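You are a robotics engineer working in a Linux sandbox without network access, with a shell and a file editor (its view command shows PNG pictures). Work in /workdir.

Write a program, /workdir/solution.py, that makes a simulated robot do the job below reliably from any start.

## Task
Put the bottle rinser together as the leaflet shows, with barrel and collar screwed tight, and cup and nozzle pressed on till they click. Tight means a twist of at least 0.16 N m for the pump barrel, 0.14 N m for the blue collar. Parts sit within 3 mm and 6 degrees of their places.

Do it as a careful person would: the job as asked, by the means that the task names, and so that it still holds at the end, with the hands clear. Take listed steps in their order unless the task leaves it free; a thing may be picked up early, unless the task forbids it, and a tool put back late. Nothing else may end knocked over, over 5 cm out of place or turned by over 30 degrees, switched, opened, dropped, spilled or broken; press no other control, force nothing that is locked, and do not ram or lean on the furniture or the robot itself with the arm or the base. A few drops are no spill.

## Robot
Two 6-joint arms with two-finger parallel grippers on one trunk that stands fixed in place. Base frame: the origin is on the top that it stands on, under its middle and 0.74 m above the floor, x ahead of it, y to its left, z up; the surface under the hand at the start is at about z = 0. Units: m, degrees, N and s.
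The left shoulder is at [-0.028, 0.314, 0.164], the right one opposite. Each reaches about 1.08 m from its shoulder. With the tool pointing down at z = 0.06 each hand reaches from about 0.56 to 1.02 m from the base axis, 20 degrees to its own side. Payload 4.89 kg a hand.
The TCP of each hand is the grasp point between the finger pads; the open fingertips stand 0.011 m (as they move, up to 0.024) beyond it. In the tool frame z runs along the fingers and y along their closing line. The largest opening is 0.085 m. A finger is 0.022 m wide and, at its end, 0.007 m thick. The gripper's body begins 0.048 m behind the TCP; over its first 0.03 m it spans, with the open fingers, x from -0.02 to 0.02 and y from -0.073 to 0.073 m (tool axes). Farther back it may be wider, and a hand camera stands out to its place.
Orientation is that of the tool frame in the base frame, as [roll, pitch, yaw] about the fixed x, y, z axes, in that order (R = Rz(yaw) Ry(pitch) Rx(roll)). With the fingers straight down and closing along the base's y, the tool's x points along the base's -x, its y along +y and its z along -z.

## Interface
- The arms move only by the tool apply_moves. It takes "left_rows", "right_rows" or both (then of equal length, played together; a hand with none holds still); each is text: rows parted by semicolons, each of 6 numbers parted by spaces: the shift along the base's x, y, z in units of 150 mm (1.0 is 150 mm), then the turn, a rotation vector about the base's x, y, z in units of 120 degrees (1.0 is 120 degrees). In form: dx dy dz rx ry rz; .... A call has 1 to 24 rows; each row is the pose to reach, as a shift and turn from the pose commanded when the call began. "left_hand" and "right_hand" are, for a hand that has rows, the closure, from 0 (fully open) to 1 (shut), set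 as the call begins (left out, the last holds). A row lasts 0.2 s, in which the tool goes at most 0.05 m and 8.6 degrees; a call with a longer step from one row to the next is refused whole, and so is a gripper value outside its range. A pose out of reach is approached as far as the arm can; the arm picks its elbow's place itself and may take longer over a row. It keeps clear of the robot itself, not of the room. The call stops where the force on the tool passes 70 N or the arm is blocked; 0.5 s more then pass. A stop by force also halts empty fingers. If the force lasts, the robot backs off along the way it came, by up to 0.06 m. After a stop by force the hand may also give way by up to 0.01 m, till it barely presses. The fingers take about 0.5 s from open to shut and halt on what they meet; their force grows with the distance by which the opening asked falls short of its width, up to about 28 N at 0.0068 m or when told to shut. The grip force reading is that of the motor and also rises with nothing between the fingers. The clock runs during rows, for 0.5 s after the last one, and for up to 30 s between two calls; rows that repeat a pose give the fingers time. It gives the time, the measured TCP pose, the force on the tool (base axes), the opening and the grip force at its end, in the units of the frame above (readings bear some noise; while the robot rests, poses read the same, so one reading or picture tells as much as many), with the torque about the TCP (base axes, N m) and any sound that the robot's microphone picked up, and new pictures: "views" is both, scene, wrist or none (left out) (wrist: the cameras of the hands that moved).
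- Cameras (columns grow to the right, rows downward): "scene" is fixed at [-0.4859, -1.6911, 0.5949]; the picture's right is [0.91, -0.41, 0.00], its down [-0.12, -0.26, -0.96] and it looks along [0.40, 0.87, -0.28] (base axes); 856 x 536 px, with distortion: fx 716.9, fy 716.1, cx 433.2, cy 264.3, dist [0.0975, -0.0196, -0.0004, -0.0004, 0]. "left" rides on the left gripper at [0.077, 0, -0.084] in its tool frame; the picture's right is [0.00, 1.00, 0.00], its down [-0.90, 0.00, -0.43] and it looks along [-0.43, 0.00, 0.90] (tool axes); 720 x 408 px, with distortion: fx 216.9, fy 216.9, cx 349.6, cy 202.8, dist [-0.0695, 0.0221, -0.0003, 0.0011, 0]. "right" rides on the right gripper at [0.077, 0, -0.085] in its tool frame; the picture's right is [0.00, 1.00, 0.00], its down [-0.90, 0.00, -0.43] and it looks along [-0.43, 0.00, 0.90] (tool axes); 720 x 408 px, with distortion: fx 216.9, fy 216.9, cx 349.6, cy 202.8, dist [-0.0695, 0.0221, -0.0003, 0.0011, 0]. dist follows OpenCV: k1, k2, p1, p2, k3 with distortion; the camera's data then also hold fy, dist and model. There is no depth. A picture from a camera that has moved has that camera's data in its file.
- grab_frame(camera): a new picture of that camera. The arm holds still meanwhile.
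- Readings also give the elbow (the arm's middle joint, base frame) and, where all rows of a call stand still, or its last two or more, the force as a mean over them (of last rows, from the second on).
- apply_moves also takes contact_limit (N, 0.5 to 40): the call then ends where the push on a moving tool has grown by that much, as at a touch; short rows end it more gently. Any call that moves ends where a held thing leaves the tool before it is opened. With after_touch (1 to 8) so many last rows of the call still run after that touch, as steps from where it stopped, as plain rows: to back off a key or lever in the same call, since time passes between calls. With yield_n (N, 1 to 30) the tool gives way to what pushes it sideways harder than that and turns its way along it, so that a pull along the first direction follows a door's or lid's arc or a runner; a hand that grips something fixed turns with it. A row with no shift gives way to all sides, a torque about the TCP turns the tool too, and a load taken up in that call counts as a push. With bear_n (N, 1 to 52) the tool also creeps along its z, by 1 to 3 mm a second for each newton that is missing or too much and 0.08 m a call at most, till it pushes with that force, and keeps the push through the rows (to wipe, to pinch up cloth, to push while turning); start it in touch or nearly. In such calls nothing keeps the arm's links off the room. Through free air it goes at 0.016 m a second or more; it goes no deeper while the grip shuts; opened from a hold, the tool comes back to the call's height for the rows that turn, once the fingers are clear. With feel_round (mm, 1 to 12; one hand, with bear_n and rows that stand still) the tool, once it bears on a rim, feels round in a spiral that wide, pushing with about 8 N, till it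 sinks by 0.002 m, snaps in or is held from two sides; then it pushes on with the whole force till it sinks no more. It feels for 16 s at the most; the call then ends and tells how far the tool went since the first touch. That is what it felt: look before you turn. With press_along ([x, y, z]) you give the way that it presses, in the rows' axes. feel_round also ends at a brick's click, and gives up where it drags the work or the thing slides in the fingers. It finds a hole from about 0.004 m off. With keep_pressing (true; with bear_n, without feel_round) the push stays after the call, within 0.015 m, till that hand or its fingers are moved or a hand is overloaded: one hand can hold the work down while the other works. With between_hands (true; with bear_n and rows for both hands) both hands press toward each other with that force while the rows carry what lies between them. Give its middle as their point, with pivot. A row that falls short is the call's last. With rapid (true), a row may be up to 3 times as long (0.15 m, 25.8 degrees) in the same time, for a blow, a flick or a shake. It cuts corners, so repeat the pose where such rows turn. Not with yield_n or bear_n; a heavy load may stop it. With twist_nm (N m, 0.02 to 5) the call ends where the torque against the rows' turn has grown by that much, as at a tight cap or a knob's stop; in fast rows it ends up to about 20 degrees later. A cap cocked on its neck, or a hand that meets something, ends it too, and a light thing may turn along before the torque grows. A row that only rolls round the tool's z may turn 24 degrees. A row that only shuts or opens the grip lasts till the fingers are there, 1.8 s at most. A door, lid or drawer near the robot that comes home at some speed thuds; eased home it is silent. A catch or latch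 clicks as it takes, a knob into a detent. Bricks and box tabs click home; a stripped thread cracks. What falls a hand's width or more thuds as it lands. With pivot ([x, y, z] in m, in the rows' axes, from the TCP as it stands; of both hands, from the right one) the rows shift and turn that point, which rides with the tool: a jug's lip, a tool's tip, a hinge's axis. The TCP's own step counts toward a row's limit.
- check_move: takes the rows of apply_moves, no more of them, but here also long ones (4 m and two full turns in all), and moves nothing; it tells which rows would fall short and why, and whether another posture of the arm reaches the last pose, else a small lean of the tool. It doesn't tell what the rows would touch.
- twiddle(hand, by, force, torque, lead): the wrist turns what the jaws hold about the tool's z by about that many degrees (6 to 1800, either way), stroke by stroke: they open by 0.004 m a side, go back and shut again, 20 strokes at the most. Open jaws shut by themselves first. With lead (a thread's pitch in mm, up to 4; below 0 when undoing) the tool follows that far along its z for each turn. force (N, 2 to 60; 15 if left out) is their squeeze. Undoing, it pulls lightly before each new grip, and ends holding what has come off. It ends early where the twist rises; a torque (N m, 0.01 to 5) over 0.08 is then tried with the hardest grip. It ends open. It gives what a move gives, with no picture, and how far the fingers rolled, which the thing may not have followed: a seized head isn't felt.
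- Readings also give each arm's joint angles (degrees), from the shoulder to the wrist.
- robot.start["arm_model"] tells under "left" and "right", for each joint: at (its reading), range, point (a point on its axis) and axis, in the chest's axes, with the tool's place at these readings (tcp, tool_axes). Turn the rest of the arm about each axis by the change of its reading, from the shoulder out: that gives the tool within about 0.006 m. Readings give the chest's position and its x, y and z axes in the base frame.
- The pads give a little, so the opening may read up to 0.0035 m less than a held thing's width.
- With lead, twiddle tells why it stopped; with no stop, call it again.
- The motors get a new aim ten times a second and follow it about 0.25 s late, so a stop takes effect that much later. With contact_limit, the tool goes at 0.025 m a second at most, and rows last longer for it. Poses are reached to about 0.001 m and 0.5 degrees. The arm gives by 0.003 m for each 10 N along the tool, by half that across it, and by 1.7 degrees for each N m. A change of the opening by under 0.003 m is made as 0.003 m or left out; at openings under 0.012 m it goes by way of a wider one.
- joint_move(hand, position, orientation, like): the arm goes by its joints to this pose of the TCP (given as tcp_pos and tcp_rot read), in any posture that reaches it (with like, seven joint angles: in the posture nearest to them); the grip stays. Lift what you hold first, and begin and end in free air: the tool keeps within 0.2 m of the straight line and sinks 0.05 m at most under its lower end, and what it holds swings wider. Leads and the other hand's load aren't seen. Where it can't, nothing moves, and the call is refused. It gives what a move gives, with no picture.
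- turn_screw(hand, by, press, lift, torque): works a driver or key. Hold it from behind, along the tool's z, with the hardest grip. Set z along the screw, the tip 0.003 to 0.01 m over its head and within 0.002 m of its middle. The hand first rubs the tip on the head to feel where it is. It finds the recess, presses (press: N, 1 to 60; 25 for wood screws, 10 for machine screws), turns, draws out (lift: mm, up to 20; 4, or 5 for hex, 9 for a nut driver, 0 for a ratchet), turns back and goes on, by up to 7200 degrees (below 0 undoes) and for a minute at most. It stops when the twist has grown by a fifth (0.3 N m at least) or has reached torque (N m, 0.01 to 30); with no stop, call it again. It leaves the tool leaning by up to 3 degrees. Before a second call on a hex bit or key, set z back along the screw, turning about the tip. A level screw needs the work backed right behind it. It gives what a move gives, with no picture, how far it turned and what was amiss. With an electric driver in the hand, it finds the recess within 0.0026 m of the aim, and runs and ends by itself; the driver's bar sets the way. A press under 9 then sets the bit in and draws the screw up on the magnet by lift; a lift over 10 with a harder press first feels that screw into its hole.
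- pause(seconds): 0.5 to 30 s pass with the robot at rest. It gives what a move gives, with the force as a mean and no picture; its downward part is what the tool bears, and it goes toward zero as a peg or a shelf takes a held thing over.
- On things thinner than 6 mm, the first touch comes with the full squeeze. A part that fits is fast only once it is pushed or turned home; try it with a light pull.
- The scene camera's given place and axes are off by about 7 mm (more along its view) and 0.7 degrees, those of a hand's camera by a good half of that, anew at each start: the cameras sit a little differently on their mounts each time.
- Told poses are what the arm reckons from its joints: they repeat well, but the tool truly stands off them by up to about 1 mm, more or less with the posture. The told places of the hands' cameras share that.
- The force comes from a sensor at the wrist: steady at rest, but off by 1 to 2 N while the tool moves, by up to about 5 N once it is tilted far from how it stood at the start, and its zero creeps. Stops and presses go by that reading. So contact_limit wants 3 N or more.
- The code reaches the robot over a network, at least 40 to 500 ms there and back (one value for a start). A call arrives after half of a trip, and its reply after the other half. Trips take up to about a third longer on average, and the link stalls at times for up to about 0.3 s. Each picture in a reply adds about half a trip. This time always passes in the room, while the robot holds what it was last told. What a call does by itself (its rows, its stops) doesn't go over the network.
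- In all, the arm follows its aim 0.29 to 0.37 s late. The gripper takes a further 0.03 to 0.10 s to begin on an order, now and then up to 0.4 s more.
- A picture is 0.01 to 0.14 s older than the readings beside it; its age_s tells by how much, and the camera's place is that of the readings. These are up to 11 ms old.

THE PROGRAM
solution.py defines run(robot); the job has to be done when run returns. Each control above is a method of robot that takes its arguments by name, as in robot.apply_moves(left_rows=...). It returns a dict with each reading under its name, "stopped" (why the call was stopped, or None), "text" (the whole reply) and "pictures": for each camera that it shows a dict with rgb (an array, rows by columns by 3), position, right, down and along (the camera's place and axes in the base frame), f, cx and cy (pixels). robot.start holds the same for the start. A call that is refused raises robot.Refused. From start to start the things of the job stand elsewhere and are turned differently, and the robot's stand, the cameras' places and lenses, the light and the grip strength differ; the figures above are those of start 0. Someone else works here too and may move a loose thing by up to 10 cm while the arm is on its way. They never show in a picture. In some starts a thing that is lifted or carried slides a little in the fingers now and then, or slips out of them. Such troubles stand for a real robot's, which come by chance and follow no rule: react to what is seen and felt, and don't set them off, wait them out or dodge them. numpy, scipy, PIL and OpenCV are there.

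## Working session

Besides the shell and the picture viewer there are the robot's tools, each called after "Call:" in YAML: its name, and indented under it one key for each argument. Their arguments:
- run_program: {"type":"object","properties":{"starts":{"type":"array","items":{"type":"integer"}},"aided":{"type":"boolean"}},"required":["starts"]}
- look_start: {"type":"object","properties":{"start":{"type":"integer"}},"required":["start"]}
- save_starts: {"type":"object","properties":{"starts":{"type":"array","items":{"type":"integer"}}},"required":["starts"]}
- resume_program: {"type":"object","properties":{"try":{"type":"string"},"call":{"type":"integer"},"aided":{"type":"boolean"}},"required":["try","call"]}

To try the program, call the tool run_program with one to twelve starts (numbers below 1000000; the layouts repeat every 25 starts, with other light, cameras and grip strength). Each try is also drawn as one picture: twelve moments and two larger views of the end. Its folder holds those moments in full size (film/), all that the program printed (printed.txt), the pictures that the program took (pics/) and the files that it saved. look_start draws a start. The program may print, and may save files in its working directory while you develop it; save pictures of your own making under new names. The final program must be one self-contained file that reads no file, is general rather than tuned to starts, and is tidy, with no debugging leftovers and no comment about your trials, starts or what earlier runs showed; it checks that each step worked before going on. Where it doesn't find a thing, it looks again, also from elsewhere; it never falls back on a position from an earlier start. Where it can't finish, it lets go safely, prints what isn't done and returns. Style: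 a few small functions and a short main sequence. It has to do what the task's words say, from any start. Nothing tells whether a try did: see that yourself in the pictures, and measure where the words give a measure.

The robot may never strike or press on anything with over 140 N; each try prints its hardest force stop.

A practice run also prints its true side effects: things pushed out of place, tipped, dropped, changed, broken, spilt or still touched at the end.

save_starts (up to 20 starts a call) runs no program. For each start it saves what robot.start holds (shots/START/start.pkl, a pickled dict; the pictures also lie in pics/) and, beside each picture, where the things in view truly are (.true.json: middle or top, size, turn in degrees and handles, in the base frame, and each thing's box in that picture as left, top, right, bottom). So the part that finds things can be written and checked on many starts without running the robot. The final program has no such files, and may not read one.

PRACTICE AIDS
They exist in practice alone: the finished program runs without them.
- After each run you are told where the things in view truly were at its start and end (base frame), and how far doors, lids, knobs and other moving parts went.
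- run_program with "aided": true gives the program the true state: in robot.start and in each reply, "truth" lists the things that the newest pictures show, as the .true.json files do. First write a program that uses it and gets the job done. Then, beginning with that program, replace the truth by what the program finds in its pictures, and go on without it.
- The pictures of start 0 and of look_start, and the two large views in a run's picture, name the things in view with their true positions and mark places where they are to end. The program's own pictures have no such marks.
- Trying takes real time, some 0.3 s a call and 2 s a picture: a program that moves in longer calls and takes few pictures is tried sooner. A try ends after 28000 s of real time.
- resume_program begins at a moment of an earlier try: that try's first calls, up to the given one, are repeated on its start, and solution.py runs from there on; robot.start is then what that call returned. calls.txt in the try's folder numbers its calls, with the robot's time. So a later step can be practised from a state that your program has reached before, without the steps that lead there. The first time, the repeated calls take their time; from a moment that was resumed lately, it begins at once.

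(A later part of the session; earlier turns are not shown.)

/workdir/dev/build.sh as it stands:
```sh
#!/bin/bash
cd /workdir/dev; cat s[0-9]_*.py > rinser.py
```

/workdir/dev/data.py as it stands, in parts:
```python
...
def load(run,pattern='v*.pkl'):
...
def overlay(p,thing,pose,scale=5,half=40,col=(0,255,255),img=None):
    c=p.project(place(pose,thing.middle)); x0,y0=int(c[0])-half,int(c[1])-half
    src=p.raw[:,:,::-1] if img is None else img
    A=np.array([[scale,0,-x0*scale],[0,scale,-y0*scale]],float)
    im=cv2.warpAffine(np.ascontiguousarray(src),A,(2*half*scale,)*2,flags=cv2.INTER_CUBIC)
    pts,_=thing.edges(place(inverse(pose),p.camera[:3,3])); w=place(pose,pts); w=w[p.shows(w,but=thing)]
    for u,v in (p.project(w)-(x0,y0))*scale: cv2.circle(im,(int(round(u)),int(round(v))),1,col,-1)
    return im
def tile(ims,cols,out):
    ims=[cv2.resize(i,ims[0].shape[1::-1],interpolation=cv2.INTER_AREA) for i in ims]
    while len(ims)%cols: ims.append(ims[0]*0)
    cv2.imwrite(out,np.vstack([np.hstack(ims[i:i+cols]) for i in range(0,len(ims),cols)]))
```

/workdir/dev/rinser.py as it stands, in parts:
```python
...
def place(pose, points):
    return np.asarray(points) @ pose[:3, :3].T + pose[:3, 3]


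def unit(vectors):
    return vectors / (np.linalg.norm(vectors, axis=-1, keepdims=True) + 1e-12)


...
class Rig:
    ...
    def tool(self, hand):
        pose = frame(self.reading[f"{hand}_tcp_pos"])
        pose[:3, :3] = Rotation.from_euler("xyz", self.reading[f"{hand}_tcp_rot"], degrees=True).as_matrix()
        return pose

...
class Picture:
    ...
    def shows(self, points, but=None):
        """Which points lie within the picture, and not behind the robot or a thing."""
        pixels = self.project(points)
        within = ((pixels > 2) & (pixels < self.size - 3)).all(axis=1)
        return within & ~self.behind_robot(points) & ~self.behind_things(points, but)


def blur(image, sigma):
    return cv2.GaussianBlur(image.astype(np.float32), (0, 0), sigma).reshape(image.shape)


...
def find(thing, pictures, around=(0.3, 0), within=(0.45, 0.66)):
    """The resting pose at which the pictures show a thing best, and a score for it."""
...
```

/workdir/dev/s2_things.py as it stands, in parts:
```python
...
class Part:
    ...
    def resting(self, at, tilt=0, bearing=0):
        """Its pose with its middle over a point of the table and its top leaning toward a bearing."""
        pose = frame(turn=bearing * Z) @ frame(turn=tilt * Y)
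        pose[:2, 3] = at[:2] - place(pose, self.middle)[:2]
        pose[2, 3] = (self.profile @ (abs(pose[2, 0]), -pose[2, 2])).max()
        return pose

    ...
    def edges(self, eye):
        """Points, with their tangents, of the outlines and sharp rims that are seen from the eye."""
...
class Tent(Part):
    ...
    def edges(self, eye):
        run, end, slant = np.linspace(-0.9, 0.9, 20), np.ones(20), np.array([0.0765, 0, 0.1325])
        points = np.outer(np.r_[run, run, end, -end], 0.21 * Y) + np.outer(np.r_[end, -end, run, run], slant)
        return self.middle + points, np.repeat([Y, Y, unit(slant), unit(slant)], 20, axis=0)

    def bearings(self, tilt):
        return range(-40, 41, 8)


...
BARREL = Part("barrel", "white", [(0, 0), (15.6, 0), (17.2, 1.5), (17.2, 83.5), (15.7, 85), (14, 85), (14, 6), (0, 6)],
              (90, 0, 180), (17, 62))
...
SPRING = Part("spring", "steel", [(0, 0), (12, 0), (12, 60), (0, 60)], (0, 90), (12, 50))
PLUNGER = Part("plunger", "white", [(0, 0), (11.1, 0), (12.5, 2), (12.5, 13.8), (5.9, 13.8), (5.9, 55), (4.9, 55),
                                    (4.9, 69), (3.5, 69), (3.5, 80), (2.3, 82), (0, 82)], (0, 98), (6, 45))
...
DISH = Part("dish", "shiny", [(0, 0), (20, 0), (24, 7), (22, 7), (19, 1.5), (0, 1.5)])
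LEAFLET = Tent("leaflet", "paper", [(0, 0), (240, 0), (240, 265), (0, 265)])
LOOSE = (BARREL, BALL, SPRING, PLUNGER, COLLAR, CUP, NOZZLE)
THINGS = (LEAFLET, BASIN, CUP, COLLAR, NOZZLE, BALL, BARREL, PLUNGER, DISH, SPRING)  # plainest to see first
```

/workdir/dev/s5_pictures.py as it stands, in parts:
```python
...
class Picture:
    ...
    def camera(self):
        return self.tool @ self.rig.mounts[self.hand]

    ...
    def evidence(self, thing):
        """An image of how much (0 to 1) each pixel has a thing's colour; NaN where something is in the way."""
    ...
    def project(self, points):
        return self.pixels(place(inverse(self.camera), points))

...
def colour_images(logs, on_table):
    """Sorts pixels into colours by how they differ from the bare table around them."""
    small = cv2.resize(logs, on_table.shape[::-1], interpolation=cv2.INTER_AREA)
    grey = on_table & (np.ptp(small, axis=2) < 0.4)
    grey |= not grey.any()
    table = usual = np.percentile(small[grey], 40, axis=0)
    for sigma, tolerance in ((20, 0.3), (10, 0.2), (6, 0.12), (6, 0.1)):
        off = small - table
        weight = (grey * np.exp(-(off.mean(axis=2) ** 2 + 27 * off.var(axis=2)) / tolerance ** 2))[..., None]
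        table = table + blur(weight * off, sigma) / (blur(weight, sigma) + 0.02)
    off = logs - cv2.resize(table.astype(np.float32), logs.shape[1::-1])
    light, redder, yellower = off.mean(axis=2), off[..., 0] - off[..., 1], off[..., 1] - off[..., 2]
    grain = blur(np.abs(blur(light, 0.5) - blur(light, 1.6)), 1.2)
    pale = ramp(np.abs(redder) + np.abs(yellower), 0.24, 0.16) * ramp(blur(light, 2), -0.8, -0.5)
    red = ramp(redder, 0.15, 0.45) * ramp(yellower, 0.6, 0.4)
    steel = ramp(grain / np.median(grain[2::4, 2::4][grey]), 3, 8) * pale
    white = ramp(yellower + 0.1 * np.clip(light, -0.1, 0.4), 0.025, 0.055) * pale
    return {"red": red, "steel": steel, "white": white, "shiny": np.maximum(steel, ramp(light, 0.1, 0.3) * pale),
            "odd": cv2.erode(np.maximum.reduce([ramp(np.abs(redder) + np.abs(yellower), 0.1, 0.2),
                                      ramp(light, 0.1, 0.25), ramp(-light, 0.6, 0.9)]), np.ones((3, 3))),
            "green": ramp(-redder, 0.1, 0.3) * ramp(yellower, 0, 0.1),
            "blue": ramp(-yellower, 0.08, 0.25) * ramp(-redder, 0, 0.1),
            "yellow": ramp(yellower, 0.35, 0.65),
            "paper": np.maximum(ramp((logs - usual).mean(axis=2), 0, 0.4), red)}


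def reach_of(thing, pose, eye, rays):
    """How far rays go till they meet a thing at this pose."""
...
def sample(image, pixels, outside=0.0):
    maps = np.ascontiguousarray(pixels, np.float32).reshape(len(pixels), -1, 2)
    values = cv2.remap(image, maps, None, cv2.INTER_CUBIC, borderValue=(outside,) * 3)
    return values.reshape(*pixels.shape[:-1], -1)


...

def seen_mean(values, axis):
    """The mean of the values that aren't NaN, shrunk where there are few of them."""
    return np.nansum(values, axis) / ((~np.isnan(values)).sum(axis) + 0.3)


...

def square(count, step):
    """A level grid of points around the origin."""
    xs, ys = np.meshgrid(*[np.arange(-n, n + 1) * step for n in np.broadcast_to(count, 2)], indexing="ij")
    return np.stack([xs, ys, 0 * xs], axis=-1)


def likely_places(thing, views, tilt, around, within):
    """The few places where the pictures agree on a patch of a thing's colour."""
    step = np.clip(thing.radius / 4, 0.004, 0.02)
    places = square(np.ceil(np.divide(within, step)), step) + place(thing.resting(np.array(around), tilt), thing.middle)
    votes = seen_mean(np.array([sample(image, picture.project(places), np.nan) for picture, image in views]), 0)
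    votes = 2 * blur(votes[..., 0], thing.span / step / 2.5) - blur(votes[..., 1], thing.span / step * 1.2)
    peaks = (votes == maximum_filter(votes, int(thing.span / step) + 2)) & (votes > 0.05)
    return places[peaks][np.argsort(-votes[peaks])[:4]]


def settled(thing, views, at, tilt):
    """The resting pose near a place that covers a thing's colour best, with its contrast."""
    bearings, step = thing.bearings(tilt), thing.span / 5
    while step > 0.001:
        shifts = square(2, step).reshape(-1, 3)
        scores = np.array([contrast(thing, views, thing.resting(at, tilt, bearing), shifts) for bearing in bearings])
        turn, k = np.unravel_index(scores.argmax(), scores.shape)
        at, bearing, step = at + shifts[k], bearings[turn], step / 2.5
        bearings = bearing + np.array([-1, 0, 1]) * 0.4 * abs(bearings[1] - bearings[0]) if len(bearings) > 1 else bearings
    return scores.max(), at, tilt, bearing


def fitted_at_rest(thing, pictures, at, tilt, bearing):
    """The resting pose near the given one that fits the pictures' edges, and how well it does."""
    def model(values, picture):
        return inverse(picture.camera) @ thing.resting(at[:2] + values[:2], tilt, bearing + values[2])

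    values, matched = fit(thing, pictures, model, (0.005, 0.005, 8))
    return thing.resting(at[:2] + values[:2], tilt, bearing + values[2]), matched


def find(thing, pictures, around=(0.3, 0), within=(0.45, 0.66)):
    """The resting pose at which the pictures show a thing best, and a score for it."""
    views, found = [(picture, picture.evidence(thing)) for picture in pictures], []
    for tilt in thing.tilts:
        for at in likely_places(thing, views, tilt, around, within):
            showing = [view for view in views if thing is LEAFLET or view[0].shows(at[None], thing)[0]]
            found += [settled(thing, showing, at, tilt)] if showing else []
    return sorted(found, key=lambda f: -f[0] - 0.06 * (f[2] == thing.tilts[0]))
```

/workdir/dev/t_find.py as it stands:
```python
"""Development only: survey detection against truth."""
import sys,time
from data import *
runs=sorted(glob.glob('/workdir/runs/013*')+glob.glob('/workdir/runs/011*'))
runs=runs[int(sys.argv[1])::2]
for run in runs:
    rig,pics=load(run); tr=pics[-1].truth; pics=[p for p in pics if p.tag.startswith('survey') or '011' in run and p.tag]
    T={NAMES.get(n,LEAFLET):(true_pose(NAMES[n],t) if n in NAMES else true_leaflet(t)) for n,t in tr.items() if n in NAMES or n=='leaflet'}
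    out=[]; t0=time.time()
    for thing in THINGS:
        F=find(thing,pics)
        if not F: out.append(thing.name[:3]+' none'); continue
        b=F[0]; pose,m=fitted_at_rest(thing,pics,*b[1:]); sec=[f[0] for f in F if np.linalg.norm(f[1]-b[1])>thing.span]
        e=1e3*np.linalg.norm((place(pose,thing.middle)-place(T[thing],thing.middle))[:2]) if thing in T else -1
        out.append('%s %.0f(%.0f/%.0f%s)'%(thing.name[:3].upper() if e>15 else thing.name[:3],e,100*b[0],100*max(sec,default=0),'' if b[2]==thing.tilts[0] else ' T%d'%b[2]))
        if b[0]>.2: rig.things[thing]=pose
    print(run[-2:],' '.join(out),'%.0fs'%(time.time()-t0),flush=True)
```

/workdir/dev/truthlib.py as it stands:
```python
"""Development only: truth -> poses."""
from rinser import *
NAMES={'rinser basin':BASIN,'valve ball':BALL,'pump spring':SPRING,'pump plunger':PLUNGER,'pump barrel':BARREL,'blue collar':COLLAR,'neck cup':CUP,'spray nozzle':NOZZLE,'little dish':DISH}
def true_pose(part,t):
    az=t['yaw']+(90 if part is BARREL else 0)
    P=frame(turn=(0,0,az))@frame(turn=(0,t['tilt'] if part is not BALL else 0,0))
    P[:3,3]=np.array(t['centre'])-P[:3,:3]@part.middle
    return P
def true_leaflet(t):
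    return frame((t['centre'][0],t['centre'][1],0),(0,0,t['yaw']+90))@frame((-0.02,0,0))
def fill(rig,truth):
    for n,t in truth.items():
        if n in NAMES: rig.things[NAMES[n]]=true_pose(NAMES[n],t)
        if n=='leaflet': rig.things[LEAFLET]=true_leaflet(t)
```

View /tmp/a.png

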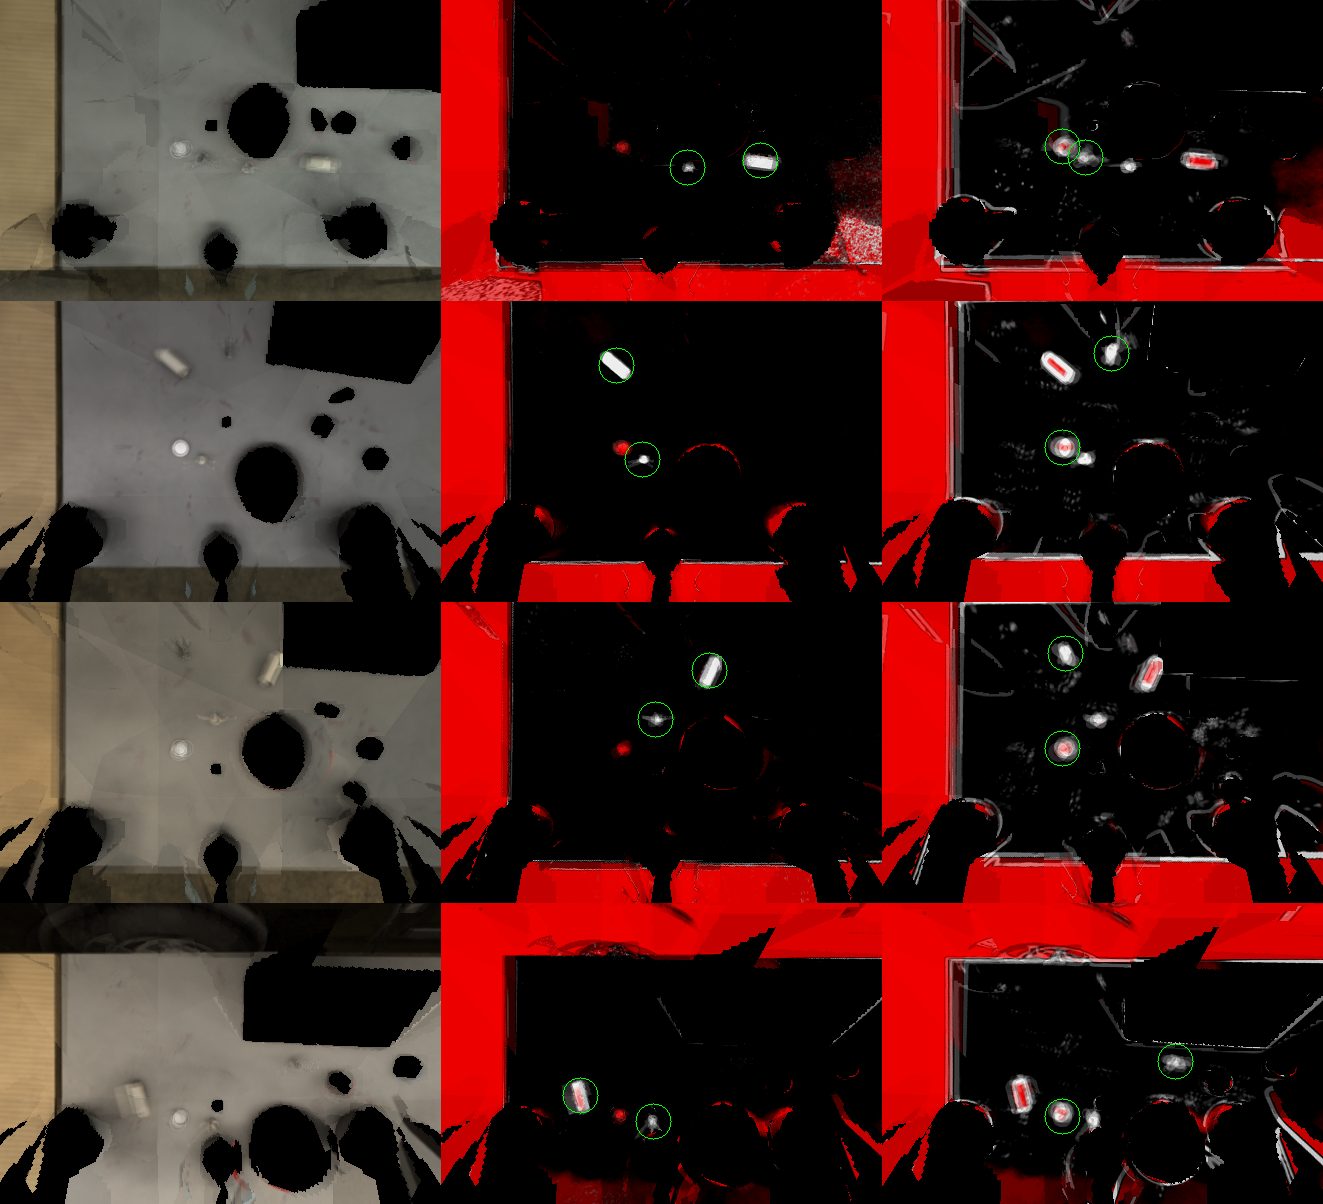

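```bash
cd /workdir/dev; cat > /tmp/t.py <<'E'
import sys; sys.path.insert(0,'/workdir/dev')
from data import *
for run in sys.argv[1:]:
    rig,pics=load(run); tr=pics[-1].truth; pics=[p for p in pics if p.tag.startswith('survey') or '011' in run and p.tag]
    fill(rig,tr); T=dict(rig.things)
    for k in (BARREL,PLUNGER,DISH,SPRING): rig.things.pop(k,None)
    for k in (BARREL,PLUNGER,DISH,SPRING):
        if k not in T: continue
        F=find(k,pics); c=place(T[k],k.middle)
        print(run[-2:],k.name,np.round(c[:2],2),' | '.join('%.2f (%.2f,%.2f) T%d n%d'%(f[0],*f[1][:2],f[2],sum(p.shows(f[1][None],k)[0] for p in pics)) for f in F[:5]))
        rig.things[k]=T[k]
E
python /tmp/t.py 011_start8 013_start29 013_start43 013_start25 011_start17
```

```text
t8 barrel [ 0.27 -0.3 ] 0.62 (0.27,-0.29) T90 n4 | 0.47 (0.27,-0.28) T180 n3 | 0.46 (0.27,-0.27) T0 n4 | 0.25 (0.27,-0.09) T90 n6 | 0.24 (0.25,-0.08) T0 n4
t8 plunger [ 0.25 -0.08] 0.45 (0.24,-0.31) T98 n3 | 0.32 (0.25,-0.09) T0 n6 | 0.31 (0.23,-0.11) T98 n4 | -0.03 (0.22,-0.28) T0 n2 | -0.10 (0.05,-0.66) T0 n3
t8 dish [0.31 0.12] 0.39 (0.30,0.11) T0 n6 | 0.30 (0.28,0.05) T0 n6 | 0.25 (0.08,-0.56) T0 n3 | 0.04 (0.03,-0.51) T0 n2
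t8 spring [0.28 0.05] 0.45 (0.27,0.05) T0 n6 | 0.36 (0.11,0.36) T90 n2 | 0.32 (0.28,0.04) T90 n6 | 0.26 (0.11,0.28) T0 n1 | 0.14 (0.59,0.30) T90 n5
29 barrel [0.56 0.14] 0.85 (0.56,0.14) T90 n4 | 0.46 (0.54,0.11) T0 n4 | 0.41 (0.54,0.11) T180 n4 | 0.31 (0.27,0.05) T0 n6 | 0.25 (0.26,0.07) T90 n6
29 plunger [0.28 0.06] 0.76 (0.27,0.05) T0 n6 | 0.39 (0.25,0.08) T98 n6 | 0.13 (-0.05,-0.64) T98 n1 | -0.17 (0.01,-0.63) T0 n1
29 dish [0.31 0.12] 0.52 (0.60,-0.03) T0 n4 | 0.42 (0.30,0.12) T0 n6 | 0.14 (-0.05,-0.65) T0 n1 | 0.08 (-0.02,-0.35) T0 n2
29 spring [ 0.59 -0.03] 0.47 (0.59,-0.02) T0 n4 | 0.49 (0.60,-0.03) T90 n4 | 0.39 (-0.03,-0.65) T90 n1 | 0.32 (0.01,-0.54) T90 n1 | 0.15 (-0.01,-0.34) T0 n1
43 barrel [ 0.54 -0.15] 0.54 (0.54,-0.14) T90 n4 | 0.41 (0.55,-0.16) T0 n4 | 0.32 (0.40,0.01) T0 n6 | 0.30 (0.39,0.01) T180 n6 | 0.29 (0.51,-0.14) T180 n5
43 plunger [0.4  0.02] 0.47 (0.53,-0.16) T0 n4 | 0.38 (0.39,0.01) T0 n6 | 0.42 (0.55,-0.18) T98 n4 | 0.25 (0.42,-0.00) T98 n6 | -0.04 (-0.04,-0.64) T98 n1
43 dish [0.31 0.12] 0.51 (0.59,0.11) T0 n4 | 0.32 (0.29,0.12) T0 n7 | 0.22 (0.35,-0.30) T0 n4 | 0.14 (-0.04,-0.63) T0 n1
43 spring [0.6  0.11] 0.35 (0.59,0.12) T0 n4 | 0.37 (0.61,0.11) T90 n4 | 0.32 (-0.02,-0.63) T90 n1 | 0.26 (0.35,-0.29) T90 n5 | 0.12 (-0.00,-0.54) T90 n1
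25 barrel [0.17 0.24] 0.53 (0.17,0.24) T90 n5 | 0.36 (0.07,0.02) T90 n5 | 0.37 (0.10,0.03) T180 n4 | 0.36 (0.20,0.25) T0 n6 | 0.35 (0.10,0.02) T0 n4
25 plunger [0.1  0.02] 0.38 (0.10,0.02) T0 n4 | 0.35 (0.07,0.01) T98 n5 | 0.25 (0.45,-0.65) T98 n2 | 0.09 (0.46,-0.65) T0 n2 | 0.07 (0.41,-0.59) T0 n3
25 dish [0.11 0.12] 0.41 (0.11,0.13) T0 n5 | 0.31 (0.27,-0.23) T0 n6 | 0.28 (-0.04,-0.36) T0 n2 | 0.24 (-0.02,-0.53) T0 n1
25 spring [ 0.28 -0.22] 0.46 (0.01,-0.53) T0 n1 | 0.45 (-0.01,-0.54) T90 n1 | 0.38 (0.27,-0.22) T0 n6 | 0.30 (-0.02,-0.65) T0 n1 | 0.35 (-0.04,-0.67) T90 n1
17 barrel [0.25 0.2 ] 0.37 (0.11,0.16) T0 n4 | 0.31 (0.25,0.19) T90 n5 | 0.28 (0.12,0.14) T90 n4 | 0.30 (0.11,0.15) T180 n4 | 0.10 (0.28,0.21) T0 n4
17 plunger [0.11 0.16] 0.60 (0.11,0.15) T0 n4 | 0.50 (0.09,0.17) T98 n4 | -0.18 (0.24,-0.65) T0 n3
17 spring [ 0.24 -0.14] 0.53 (0.23,-0.14) T0 n3 | 0.44 (0.23,-0.15) T90 n3 | 0.35 (0.15,-0.18) T90 n3 | 0.32 (0.13,0.22) T90 n3 | 0.15 (0.10,0.21) T0 n3
```

```bash
cd /workdir/dev; python - <<'E'
s=open('s5_pictures.py').read()
a=s.index("def seen_mean"); b=s.index("def square")
s=s[:a]+'''def seen_mean(values, weights, axis):
    """The weighted mean of the values that aren't NaN, shrunk where their weights come to little."""
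    return np.nansum(values * weights, axis) / ((np.isfinite(values) * weights).sum(axis) + 0.15)


def contrast(thing, views, pose, shifts=np.zeros((1, 3))):
    """How far a thing at this pose, and each shift of it, covers its colour and leaves bare table around it."""
    points, values, covered, weights = place(pose, thing.cloud), [], [], []
    for picture, image in views:
        eye = picture.camera[:3, 3]
        values.append(sample(image, picture.project(shifts[:, None] + points), np.nan))
        covered.append(np.isfinite(reach_of(thing, pose, eye, unit(points - eye))))
        weights.append(0.1 / ((points - eye) ** 2).sum(axis=1) / len(points) * 2)
    values, covered, weights = np.hstack(values), np.hstack(covered), np.hstack(weights)
    return (seen_mean(values[..., 0], weights * covered, 1) + seen_mean(1 - values[..., 1], weights * ~covered, 1) - 1)


'''+s[b:]
s=s.replace("for picture, image in views]), 0)\n","for picture, image in views]), 1, 0)\n")
s=s.replace("0.1 * np.clip(light, -0.1, 0.4), 0.025, 0.055)","0.12 * np.clip(light, -0.1, 0.6), 0.025, 0.055)")
s=s.replace("0.06 * (f[2]","0.12 * (f[2]")
open('s5_pictures.py','w').write(s)
s=open('s2_things.py').read()
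s=s.replace("PLUNGER, DISH, SPRING)","PLUNGER, SPRING, DISH)")
open('s2_things.py','w').write(s)
E
./build.sh; export OMP_NUM_THREADS=1 OPENBLAS_NUM_THREADS=1; (python t_find.py 0 & python t_find.py 1; wait)
cat > /tmp/v.py <<'E'
import sys; sys.path.insert(0,'/workdir/dev')
from data import *
rig,pics=load(sys.argv[1]); tr=pics[-1].truth; pics=[p for p in pics if p.tag.startswith('survey')]
F=find(LEAFLET,pics); print(F); print(true_leaflet(tr['leaflet'])[:3,3],tr['leaflet']['yaw']+90)
P=LEAFLET.resting(*F[0][1:]); ims=[]
views=[(p,p.evidence(LEAFLET)) for p in pics]; print(contrast(LEAFLET,views,true_leaflet(tr['leaflet'])))
for p,e in views:
    im=np.nan_to_num(e[...,[0,0,0]]*200,nan=60).astype(np.uint8).copy()
    for u,v in p.project(place(P,LEAFLET.edges(0)[0])): cv2.circle(im,(int(u),int(v)),2,(0,255,0),-1)
    ims.append(im[:300])
tile(ims,2,'/tmp/a.png')
E
python /tmp/v.py 013_start35
```

```text
t0 lea 5(48/17) bas 4(35/-24) cup 7(44/0) col 4(51/0) noz 3(32/-22) bal 3(45/0) bar 5(47/13) plu 0(45/26) spr 5(37/22) dis 3(19/-11) 6s
17 lea 4(56/20) bas 4(52/-18) cup 8(52/0) col 3(47/-12) noz 9(11/0) bal 2(28/0) bar 3(16/19) plu 3(45/35) spr 2(39/23) dis -1(21/20) 6s
19 lea 1(52/23) bas 3(50/-12) cup 1(61/0) col 1(60/0) noz 2(32/0) bal 1(56/-5) bar 1(59/17) plu 3(53/35) spr 4(31/23) dis 3(21/-9) 6s
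t8 LEA 585(28/24) bas 1(60/-10) cup 6(44/1) col 3(42/0) noz 8(26/0) bal 11(8/0) bar 6(46/25) PLU 473(20/14 T98) spr 11(30/24) dis 3(33/26) 6s
25 lea 12(54/25) bas 1(32/-8) cup 15(36/-16) col 13(41/0) noz none bal 2(21/0) bar 2(49/17) plu 2(28/31) spr 5(26/32) dis 4(30/-20) 5s
27 LEA 22(54/10) bas 3(66/0) cup 3(57/0) col 4(55/0) noz 2(50/0) bal 4(53/0) bar 3(55/29) plu 3(58/31) spr 9(25/28) dis 2(27/19) 5s
28 lea 14(50/-8) bas 2(70/-4) cup 4(66/0) col 6(61/0) noz 3(49/0) bal 2(50/0) bar 4(66/29) plu 2(69/38) spr 1(37/30) dis 3(31/-27) 5s
29 lea 10(39/28) bas 2(64/-4) cup 0(68/0) col 2(67/0) noz 1(56/0) bal 2(67/0) bar 2(64/31) plu 1(69/38) spr 3(34/39) DIS 403(37/34) 5s
30 lea 2(47/32) bas 5(68/-3) cup 2(61/0) col 5(58/0) noz 2(31/0) bal 7(29/0) bar 7(59/21) plu 7(34/19) spr 5(35/21) dis 2(27/-5) 5s
31 LEA 55(25/-13) bas 3(63/-3) cup 3(59/5) col 5(63/0) noz 2(33/0) bal 3(43/0) bar 6(59/29) PLU 883(16/23) spr 4(35/32) DIS 101(50/47) 5s
32 lea 0(54/4) bas 2(68/-5) cup 1(68/0) col 2(65/0) noz 1(49/0) bal 0(57/0) bar 2(61/27) plu 3(46/38) spr 3(40/34) dis 4(30/-43) 5s
34 lea 3(42/41) bas 5(60/-3) cup 6(46/0) col 8(42/0) noz 13(28/0) bal 5(21/0) bar 4(51/25) plu 2(51/25) spr 3(48/27) dis 2(36/-39) 5s
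35 LEA 75(30/9) bas 1(67/-3) cup 6(49/3) col 1(48/0) noz 7(41/0) bal 0(58/0) bar 2(65/30) PLU 142(20/18) spr 1(39/37) DIS 123(46/37) 5s
36 LEA 38(24/1) bas 4(67/-6) cup 7(55/3) col 7(50/0) noz 6(29/0) bal 6(32/0) bar 2(50/36) plu 6(36/22) spr 4(43/23) dis 4(29/26) 5s
43 lea 3(40/27) bas 3(62/-9) cup 5(49/-6) col 5(56/0) noz 4(39/0) bal 5(17/0) bar 3(39/24) plu 10(32/18) spr 4(23/15) dis 6(24/13) 5s
48 LEA 77(40/2) bas 1(63/-5) cup 3(56/15) col 2(67/0) noz 3(12/-5) bal 5(41/0) BAR 769(32/29) PLU 523(36/11 T98) spr 2(44/36) DIS 197(39/35) 6s
[(np.float64(0.30497024897981095), array([ 0.65034144, -0.07333276,  0.1325    ]), 0, np.float64(40.5632)), (np.float64(0.09421577923914137), array([ 0.3633319 , -0.73184829,  0.1325    ]), 0, np.float64(-25.919999999999998)), (np.float64(-0.023248024041384596), array([0.23719274, 0.54016512, 0.1325    ]), 0, np.float64(4.48))]
[ 0.57802741 -0.09195328  0.        ] -3.0
[0.51404682]
```

View /tmp/a.png

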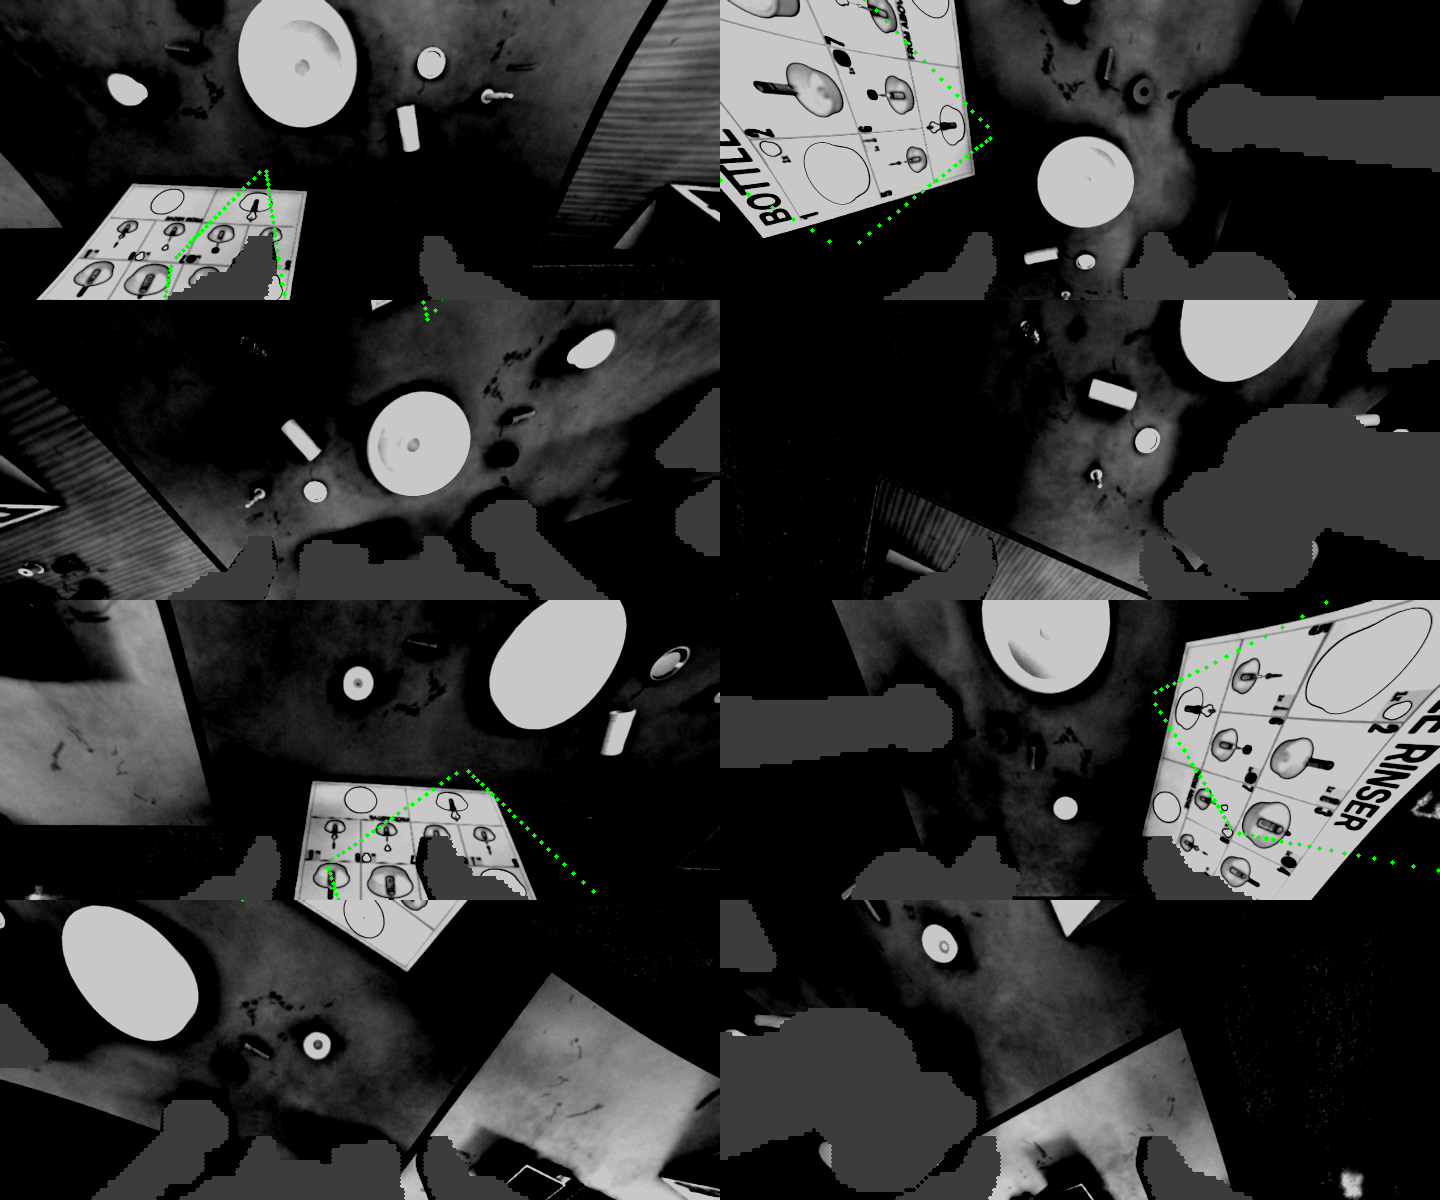

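```bash
cd /workdir/dev; python - <<'E'
s=open('s5_pictures.py').read()
a=s.index("def settled"); b=s.index("def fitted_at_rest")
s=s[:a]+'''def settled(thing, views, at, tilt):
    """The resting pose near a place that covers a thing's colour best, with its contrast."""
    bearings = np.array(thing.bearings(tilt))
    for step in thing.span * np.array([0.2, 0.1, 0.05, 0.025]):
        shifts = square(2, step).reshape(-1, 3)
        scores = np.array([contrast(thing, views, thing.resting(at, tilt, bearing), shifts) for bearing in bearings])
        turn, k = np.unravel_index(scores.argmax(), scores.shape)
        at, bearing = at + shifts[k], bearings[turn]
        if step < 0.15 * thing.span and len(bearings) > 1:
            bearings = bearing + np.arange(-2, 3) * abs(bearings[1] - bearings[0]) / 2
    return scores.max(), at, tilt, bearing


'''+s[b:]
open('s5_pictures.py','w').write(s)
s=open('s2_things.py').read()
s=s.replace("range(-40, 41, 8)","range(-24, 25, 8)").replace("[:150]","[:200]")
open('s2_things.py','w').write(s)
E
./build.sh; export OMP_NUM_THREADS=1 OPENBLAS_NUM_THREADS=1; cat > t_close.py <<'E'
"""Development only: close-up detection against truth."""
import sys,time
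from data import *
B=pickle.load(open('/workdir/dev/bundle.pkl','rb'))
for run in B:
    h,m,st=B[run]; rig,pics=load(run); rig.mounts[h]=m; tr=pics[-1].truth; fill(rig,tr)
    for k in THINGS:
        if k.name in st: rig.things[k]=k.resting(st[k.name][:2],k.tilts[0],st[k.name][2])
    T=dict(rig.things); out=[]
    for k in LOOSE:
        P=[p for p in pics if p.tag==k.name]
        if not P: continue
        c=place(T[k],k.middle); F=find(k,P,c[:2],(.12,.12))
        if not F: out.append(k.name[:3]+' none'); continue
        b=F[0]; pose,mt=fitted_at_rest(k,P,*b[1:]); e=1e3*(place(pose,k.middle)-c)[:2]
        o='%s %.1f(%.0f m%.0f%s)'%(k.name[:3],np.linalg.norm(e),100*b[0],100*mt,'' if b[2]==k.tilts[0] else ' T%d'%b[2])
        if k in(BARREL,PLUNGER,SPRING):
            del rig.things[k]; w=[]
            for j in (BARREL,PLUNGER,SPRING,DISH):
                if j is not k:
                    G=find(j,P,c[:2],(.02,.02)); w.append('%s%.0f'%(j.name[0],100*G[0][0]) if G else '-')
            rig.things[k]=T[k]; o+='['+' '.join(w)+']'
        out.append(o)
    # spring on the dish
    if DISH in T:
        c=place(T[DISH],DISH.middle); p=min((p for p in pics if p.hand==h and p.shows(c[None],DISH)[0]),key=lambda p:np.linalg.norm(p.camera[:3,3]-c))
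        F=find(DISH,[p],c[:2],(.03,.03)); del rig.things[DISH]
        out.append('dish d%.2f %.0f ['%(np.linalg.norm(p.camera[:3,3]-c),100*F[0][0] if F else 0)+' '.join('%.0f'%(100*G[0][0]) if G else '-' for G in [find(j,[p],c[:2],(.03,.03)) for j in (BARREL,PLUNGER,SPRING)])+']')
    print(run[-2:],' '.join(out),flush=True)
E
(python t_close.py > /tmp/c.txt & python t_find.py 0; python t_find.py 1; wait); cat /tmp/c.txt
```

```text
t0 lea 9(46/14) bas 3(33/-22) cup 7(44/0) col 4(52/0) noz 3(29/-18) bal 3(45/0) bar 5(47/12) plu 0(44/27) spr 3(37/22) dis 3(21/-10) 7s
19 lea 1(50/22) bas 3(48/-9) cup 1(60/0) col 1(62/0) noz 3(30/0) bal 1(57/-5) bar 1(60/14) plu 3(53/35) spr 4(31/19) dis 3(24/-8) 8s
25 lea 10(54/13) bas 1(30/-7) CUP 16(35/-16) col 13(41/0) noz none bal 2(23/0) bar 2(48/16) plu 2(26/11) spr 4(26/21) dis 4(28/-19) 8s
28 lea 1(48/-4) bas 2(68/-9) cup 4(65/0) col 6(61/0) noz 3(50/0) bal 2(52/0) bar 4(67/26) plu 2(70/39) spr 1(38/30) dis 3(28/-23) 7s
30 lea 3(47/30) bas 6(69/-5) cup 2(59/0) col 5(57/0) noz 5(35/0) bal 7(29/0) bar 7(59/20) plu 7(34/18) spr 3(34/22) dis 2(24/-8) 7s
32 lea 0(52/2) bas 2(68/-5) cup 1(67/0) col 2(66/0) noz 1(50/0) bal 0(59/0) bar 3(61/25) plu 3(45/35) spr 3(40/33) dis 4(31/-37) 7s
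35 lea 7(55/10) bas 1(68/-1) cup 5(47/0) col 1(47/0) noz 1(46/0) bal 1(58/0) bar 2(68/21) plu 4(60/38) spr 1(39/28) dis 4(28/-0) 7s
43 lea 2(42/32) bas 3(61/-8) cup 5(49/-6) col 5(58/0) noz 4(40/0) bal 4(18/0) bar 3(40/23) plu 11(31/1) spr 4(27/15) dis 6(20/13) 8s
17 lea 13(53/18) bas 4(51/-22) cup 8(52/0) col 3(46/-11) noz 8(10/0) bal 2(31/0) bar 4(19/18) plu 3(44/34) spr 2(40/23) dis -1(23/19) 8s
t8 lea 4(42/24) bas 4(59/-11) cup 6(42/-9) col 6(43/0) noz 8(26/0) bal 11(9/0) bar 4(45/12) plu 5(23/21) spr 9(28/20) dis 3(33/-9) 9s
27 lea 4(55/12) bas 3(66/0) cup 3(56/0) col 4(57/0) noz 2(51/0) bal 3(54/0) bar 3(50/29) plu 3(57/42) spr 9(28/25) dis 6(27/22) 7s
29 lea 1(43/35) bas 2(63/-5) cup 0(67/0) col 2(67/0) noz 1(55/0) bal 2(70/0) bar 2(65/24) plu 1(69/42) spr 3(37/34) dis 3(32/-36) 7s
31 lea 8(46/-8) bas 2(62/-5) cup 3(57/0) col 5(64/0) noz 5(35/0) bal 3(45/0) bar 6(59/25) plu 3(53/29) spr 6(36/30) dis 5(31/-16) 8s
34 lea 9(43/39) bas 6(60/-3) cup 6(45/0) col 8(45/0) noz 4(27/24) bal 5(24/0) bar 4(52/25) plu 1(51/28) spr 3(46/26) dis 1(34/-37) 7s
36 LEA 15(41/-3) bas 4(66/-7) cup 7(56/0) col 7(51/0) noz 6(30/0) bal 6(32/0) bar 2(51/22) plu 6(36/-46) spr 4(41/22) dis 5(30/-47) 6s
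48 lea 0(57/1) bas 1(63/-1) cup 3(55/0) col 2(69/0) noz 4(15/-6) bal 5(42/0) BAR 355(10/1) plu 5(45/25) spr 2(43/24) dis 4(12/-4) 7s
25 bar 0.2(83 m92)[p37 - d36] bal 1.0(84 m88) spr 3.1(71 m85)[- - d43] plu 0.3(74 m80)[b29 s57 d35] cup 0.1(83 m97) dish d0.22 50 [- - 16]
27 bar 0.3(68 m90)[p31 s39 d34] bal 0.5(85 m69) spr 3.2(61 m46)[- - d46] plu 0.2(80 m73)[b25 s54 d37] col 0.2(79 m88) cup 0.2(80 m93) noz 0.0(82 m88) dish d0.20 57 [34 38 17]
28 bar 0.2(84 m88)[p31 - d26] bal 0.3(85 m93) spr 1.5(70 m53)[- - d48] plu 0.0(73 m80)[b20 s55 d43] cup 0.1(75 m96) noz 0.1(80 m83) dish d0.22 55 [16 24 16]
29 bar 0.4(77 m83)[p39 s9 d50] bal 0.9(84 m79) spr 0.5(64 m68)[- - d53] plu 0.1(77 m72)[b35 s50 d42] cup 0.4(78 m92) noz 0.1(79 m86) dish d0.25 39 [27 27 27]
30 bar 0.1(82 m87)[p40 s21 d42] bal 0.5(83 m94) spr 0.5(66 m64)[b25 p9 d44] plu 0.3(81 m77)[b19 s43 d45] col 0.2(79 m86) cup 0.2(78 m95) noz 0.1(80 m82) dish d0.26 45 [- - 32]
31 bar 0.6(59 m92)[p45 s38 d20] bal 1.0(85 m78) spr 0.7(62 m69)[- - d50] plu 0.1(78 m64)[b21 s54 d46] col 0.1(83 m78) cup 0.3(83 m94) noz 0.2(77 m77) dish d0.27 27 [-3 10 30]
32 bar 0.2(84 m98)[p31 - d57] bal 0.3(81 m71) spr 1.5(81 m62)[- - d58] col 0.1(81 m71) cup 0.1(81 m87) noz 0.1(80 m77) dish d0.22 60 [23 26 25]
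34 bar 0.2(83 m89)[p34 - d40] bal 0.8(85 m97) spr 1.2(76 m58)[- p3 d46] plu 0.2(81 m80)[b35 s38 d35] cup 0.5(75 m96) noz 0.2(81 m86) dish d0.28 56 [3 12 26]
35 bar 0.2(85 m97)[p41 s10 d39] bal 1.0(84 m69) spr 1.7(59 m80)[- - d51] plu 0.3(74 m79)[b18 s55 d42] col 0.5(79 m81) cup 0.2(77 m91) noz 0.1(79 m80) dish d0.24 36 [- - 26]
36 bar 0.2(81 m81)[p29 s10 d27] bal 0.8(83 m86) spr 2.4(70 m78)[- - d58] plu 0.3(81 m73)[b35 s52 d31] col 0.4(78 m89) cup 0.2(84 m93) dish d0.24 45 [10 23 21]
43 bar 11.7(72 m65)[p37 - d40] bal 0.3(82 m82) spr 0.9(63 m69)[- - d52] plu 0.1(72 m84)[b18 s64 d44] col 0.4(79 m81) noz 0.2(83 m89) dish d0.27 20 [- -5 35]
48 bar 0.2(68 m72)[p30 - d40] bal 0.3(85 m94) spr 2.0(72 m56)[- - d47] plu 0.1(84 m76)[b20 s39 d37] col 0.2(80 m90) cup 0.3(75 m93) dish d0.24 56 [25 28 22]
```

```bash
cd /workdir/dev; export OMP_NUM_THREADS=1; cat > /tmp/t.py <<'E'
import sys; sys.path.insert(0,'/workdir/dev')
from data import *
B=pickle.load(open('/workdir/dev/bundle.pkl','rb'))
R={}; ims=[]
for run in B:
    h,m,st=B[run]; rig,pics=load(run); rig.mounts[h]=m; tr=pics[-1].truth; fill(rig,tr)
    for k in THINGS:
        if k.name in st: rig.things[k]=k.resting(st[k.name][:2],k.tilts[0],st[k.name][2])
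    T=dict(rig.things); k=SPRING; p=[p for p in pics if p.tag==k.name][0]; c=place(T[k],k.middle)
    b=find(k,[p],c[:2],(.12,.12))[0]
    loc=lambda x:1e3*(np.r_[x[:2]-c[:2],0]@p.tool[:3,:3])[:2]
    R.setdefault('contrast',[]).append(loc(b[1]))
    lum=np.log(p.rgb.mean(2)+8)
    g1=blur(np.abs(blur(lum,.5)-blur(lum,1.6)),1.2); g2=blur(np.hypot(*np.gradient(lum)),1.0); g3=cv2.morphologyEx(lum,cv2.MORPH_GRADIENT,np.ones((3,3)))
    u=p.project(c).astype(int); win=lambda g:g[u[1]-8:u[1]+8,u[0]-8:u[0]+8]
    cl=lambda g:cv2.morphologyEx(g,cv2.MORPH_CLOSE,cv2.getStructuringElement(2,(7,7)))
    for name,img in dict(rgb=p.rgb,steel=100*p.colours['steel'],g1=100*np.minimum(g1/np.median(win(g1)),1),g2=100*np.minimum(cl(g2)/np.median(win(g2)),1),g3=100*np.minimum(cl(g3)/np.median(win(g3)),1),steelc=100*blur(cl(p.colours['steel'].astype(np.float32)),1)).items():
        p.edge_image=lambda t,img=img:img.astype(np.float32)
        pose,mt=fitted_at_rest(k,[p],*b[1:]); R.setdefault(name,[]).append(loc(pose[:3,3]))
        if name in('rgb','steelc'): ims.append(overlay(p,k,T[k],3,45,img=(img[...,::-1] if img.ndim==3 else np.dstack([img*2]*3)).astype(np.uint8)))
for n,v in R.items(): v=np.array(v); print(n,'mean',v.mean(0).round(2),'sd',v.std(0).round(2),'max',np.abs(v).max(0).round(1))
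tile(ims,6,'/tmp/a.png')
E
python /tmp/t.py
```

```text
contrast mean [3.77 0.76] sd [1.54 1.18] max [7. 3.]
rgb mean [0.42 0.5 ] sd [1.65 0.47] max [3.1 1.2]
steel mean [5.89 0.66] sd [4.01 1.23] max [14.   3.5]
g1 mean [2.79 0.36] sd [2.07 0.41] max [7.8 1.4]
g2 mean [1.6  0.38] sd [1.3  0.59] max [4.6 1.2]
g3 mean [1.55 0.3 ] sd [0.84 0.51] max [2.7 1. ]
steelc mean [5.67 1.12] sd [4.64 1.27] max [14.8  3.7]
```

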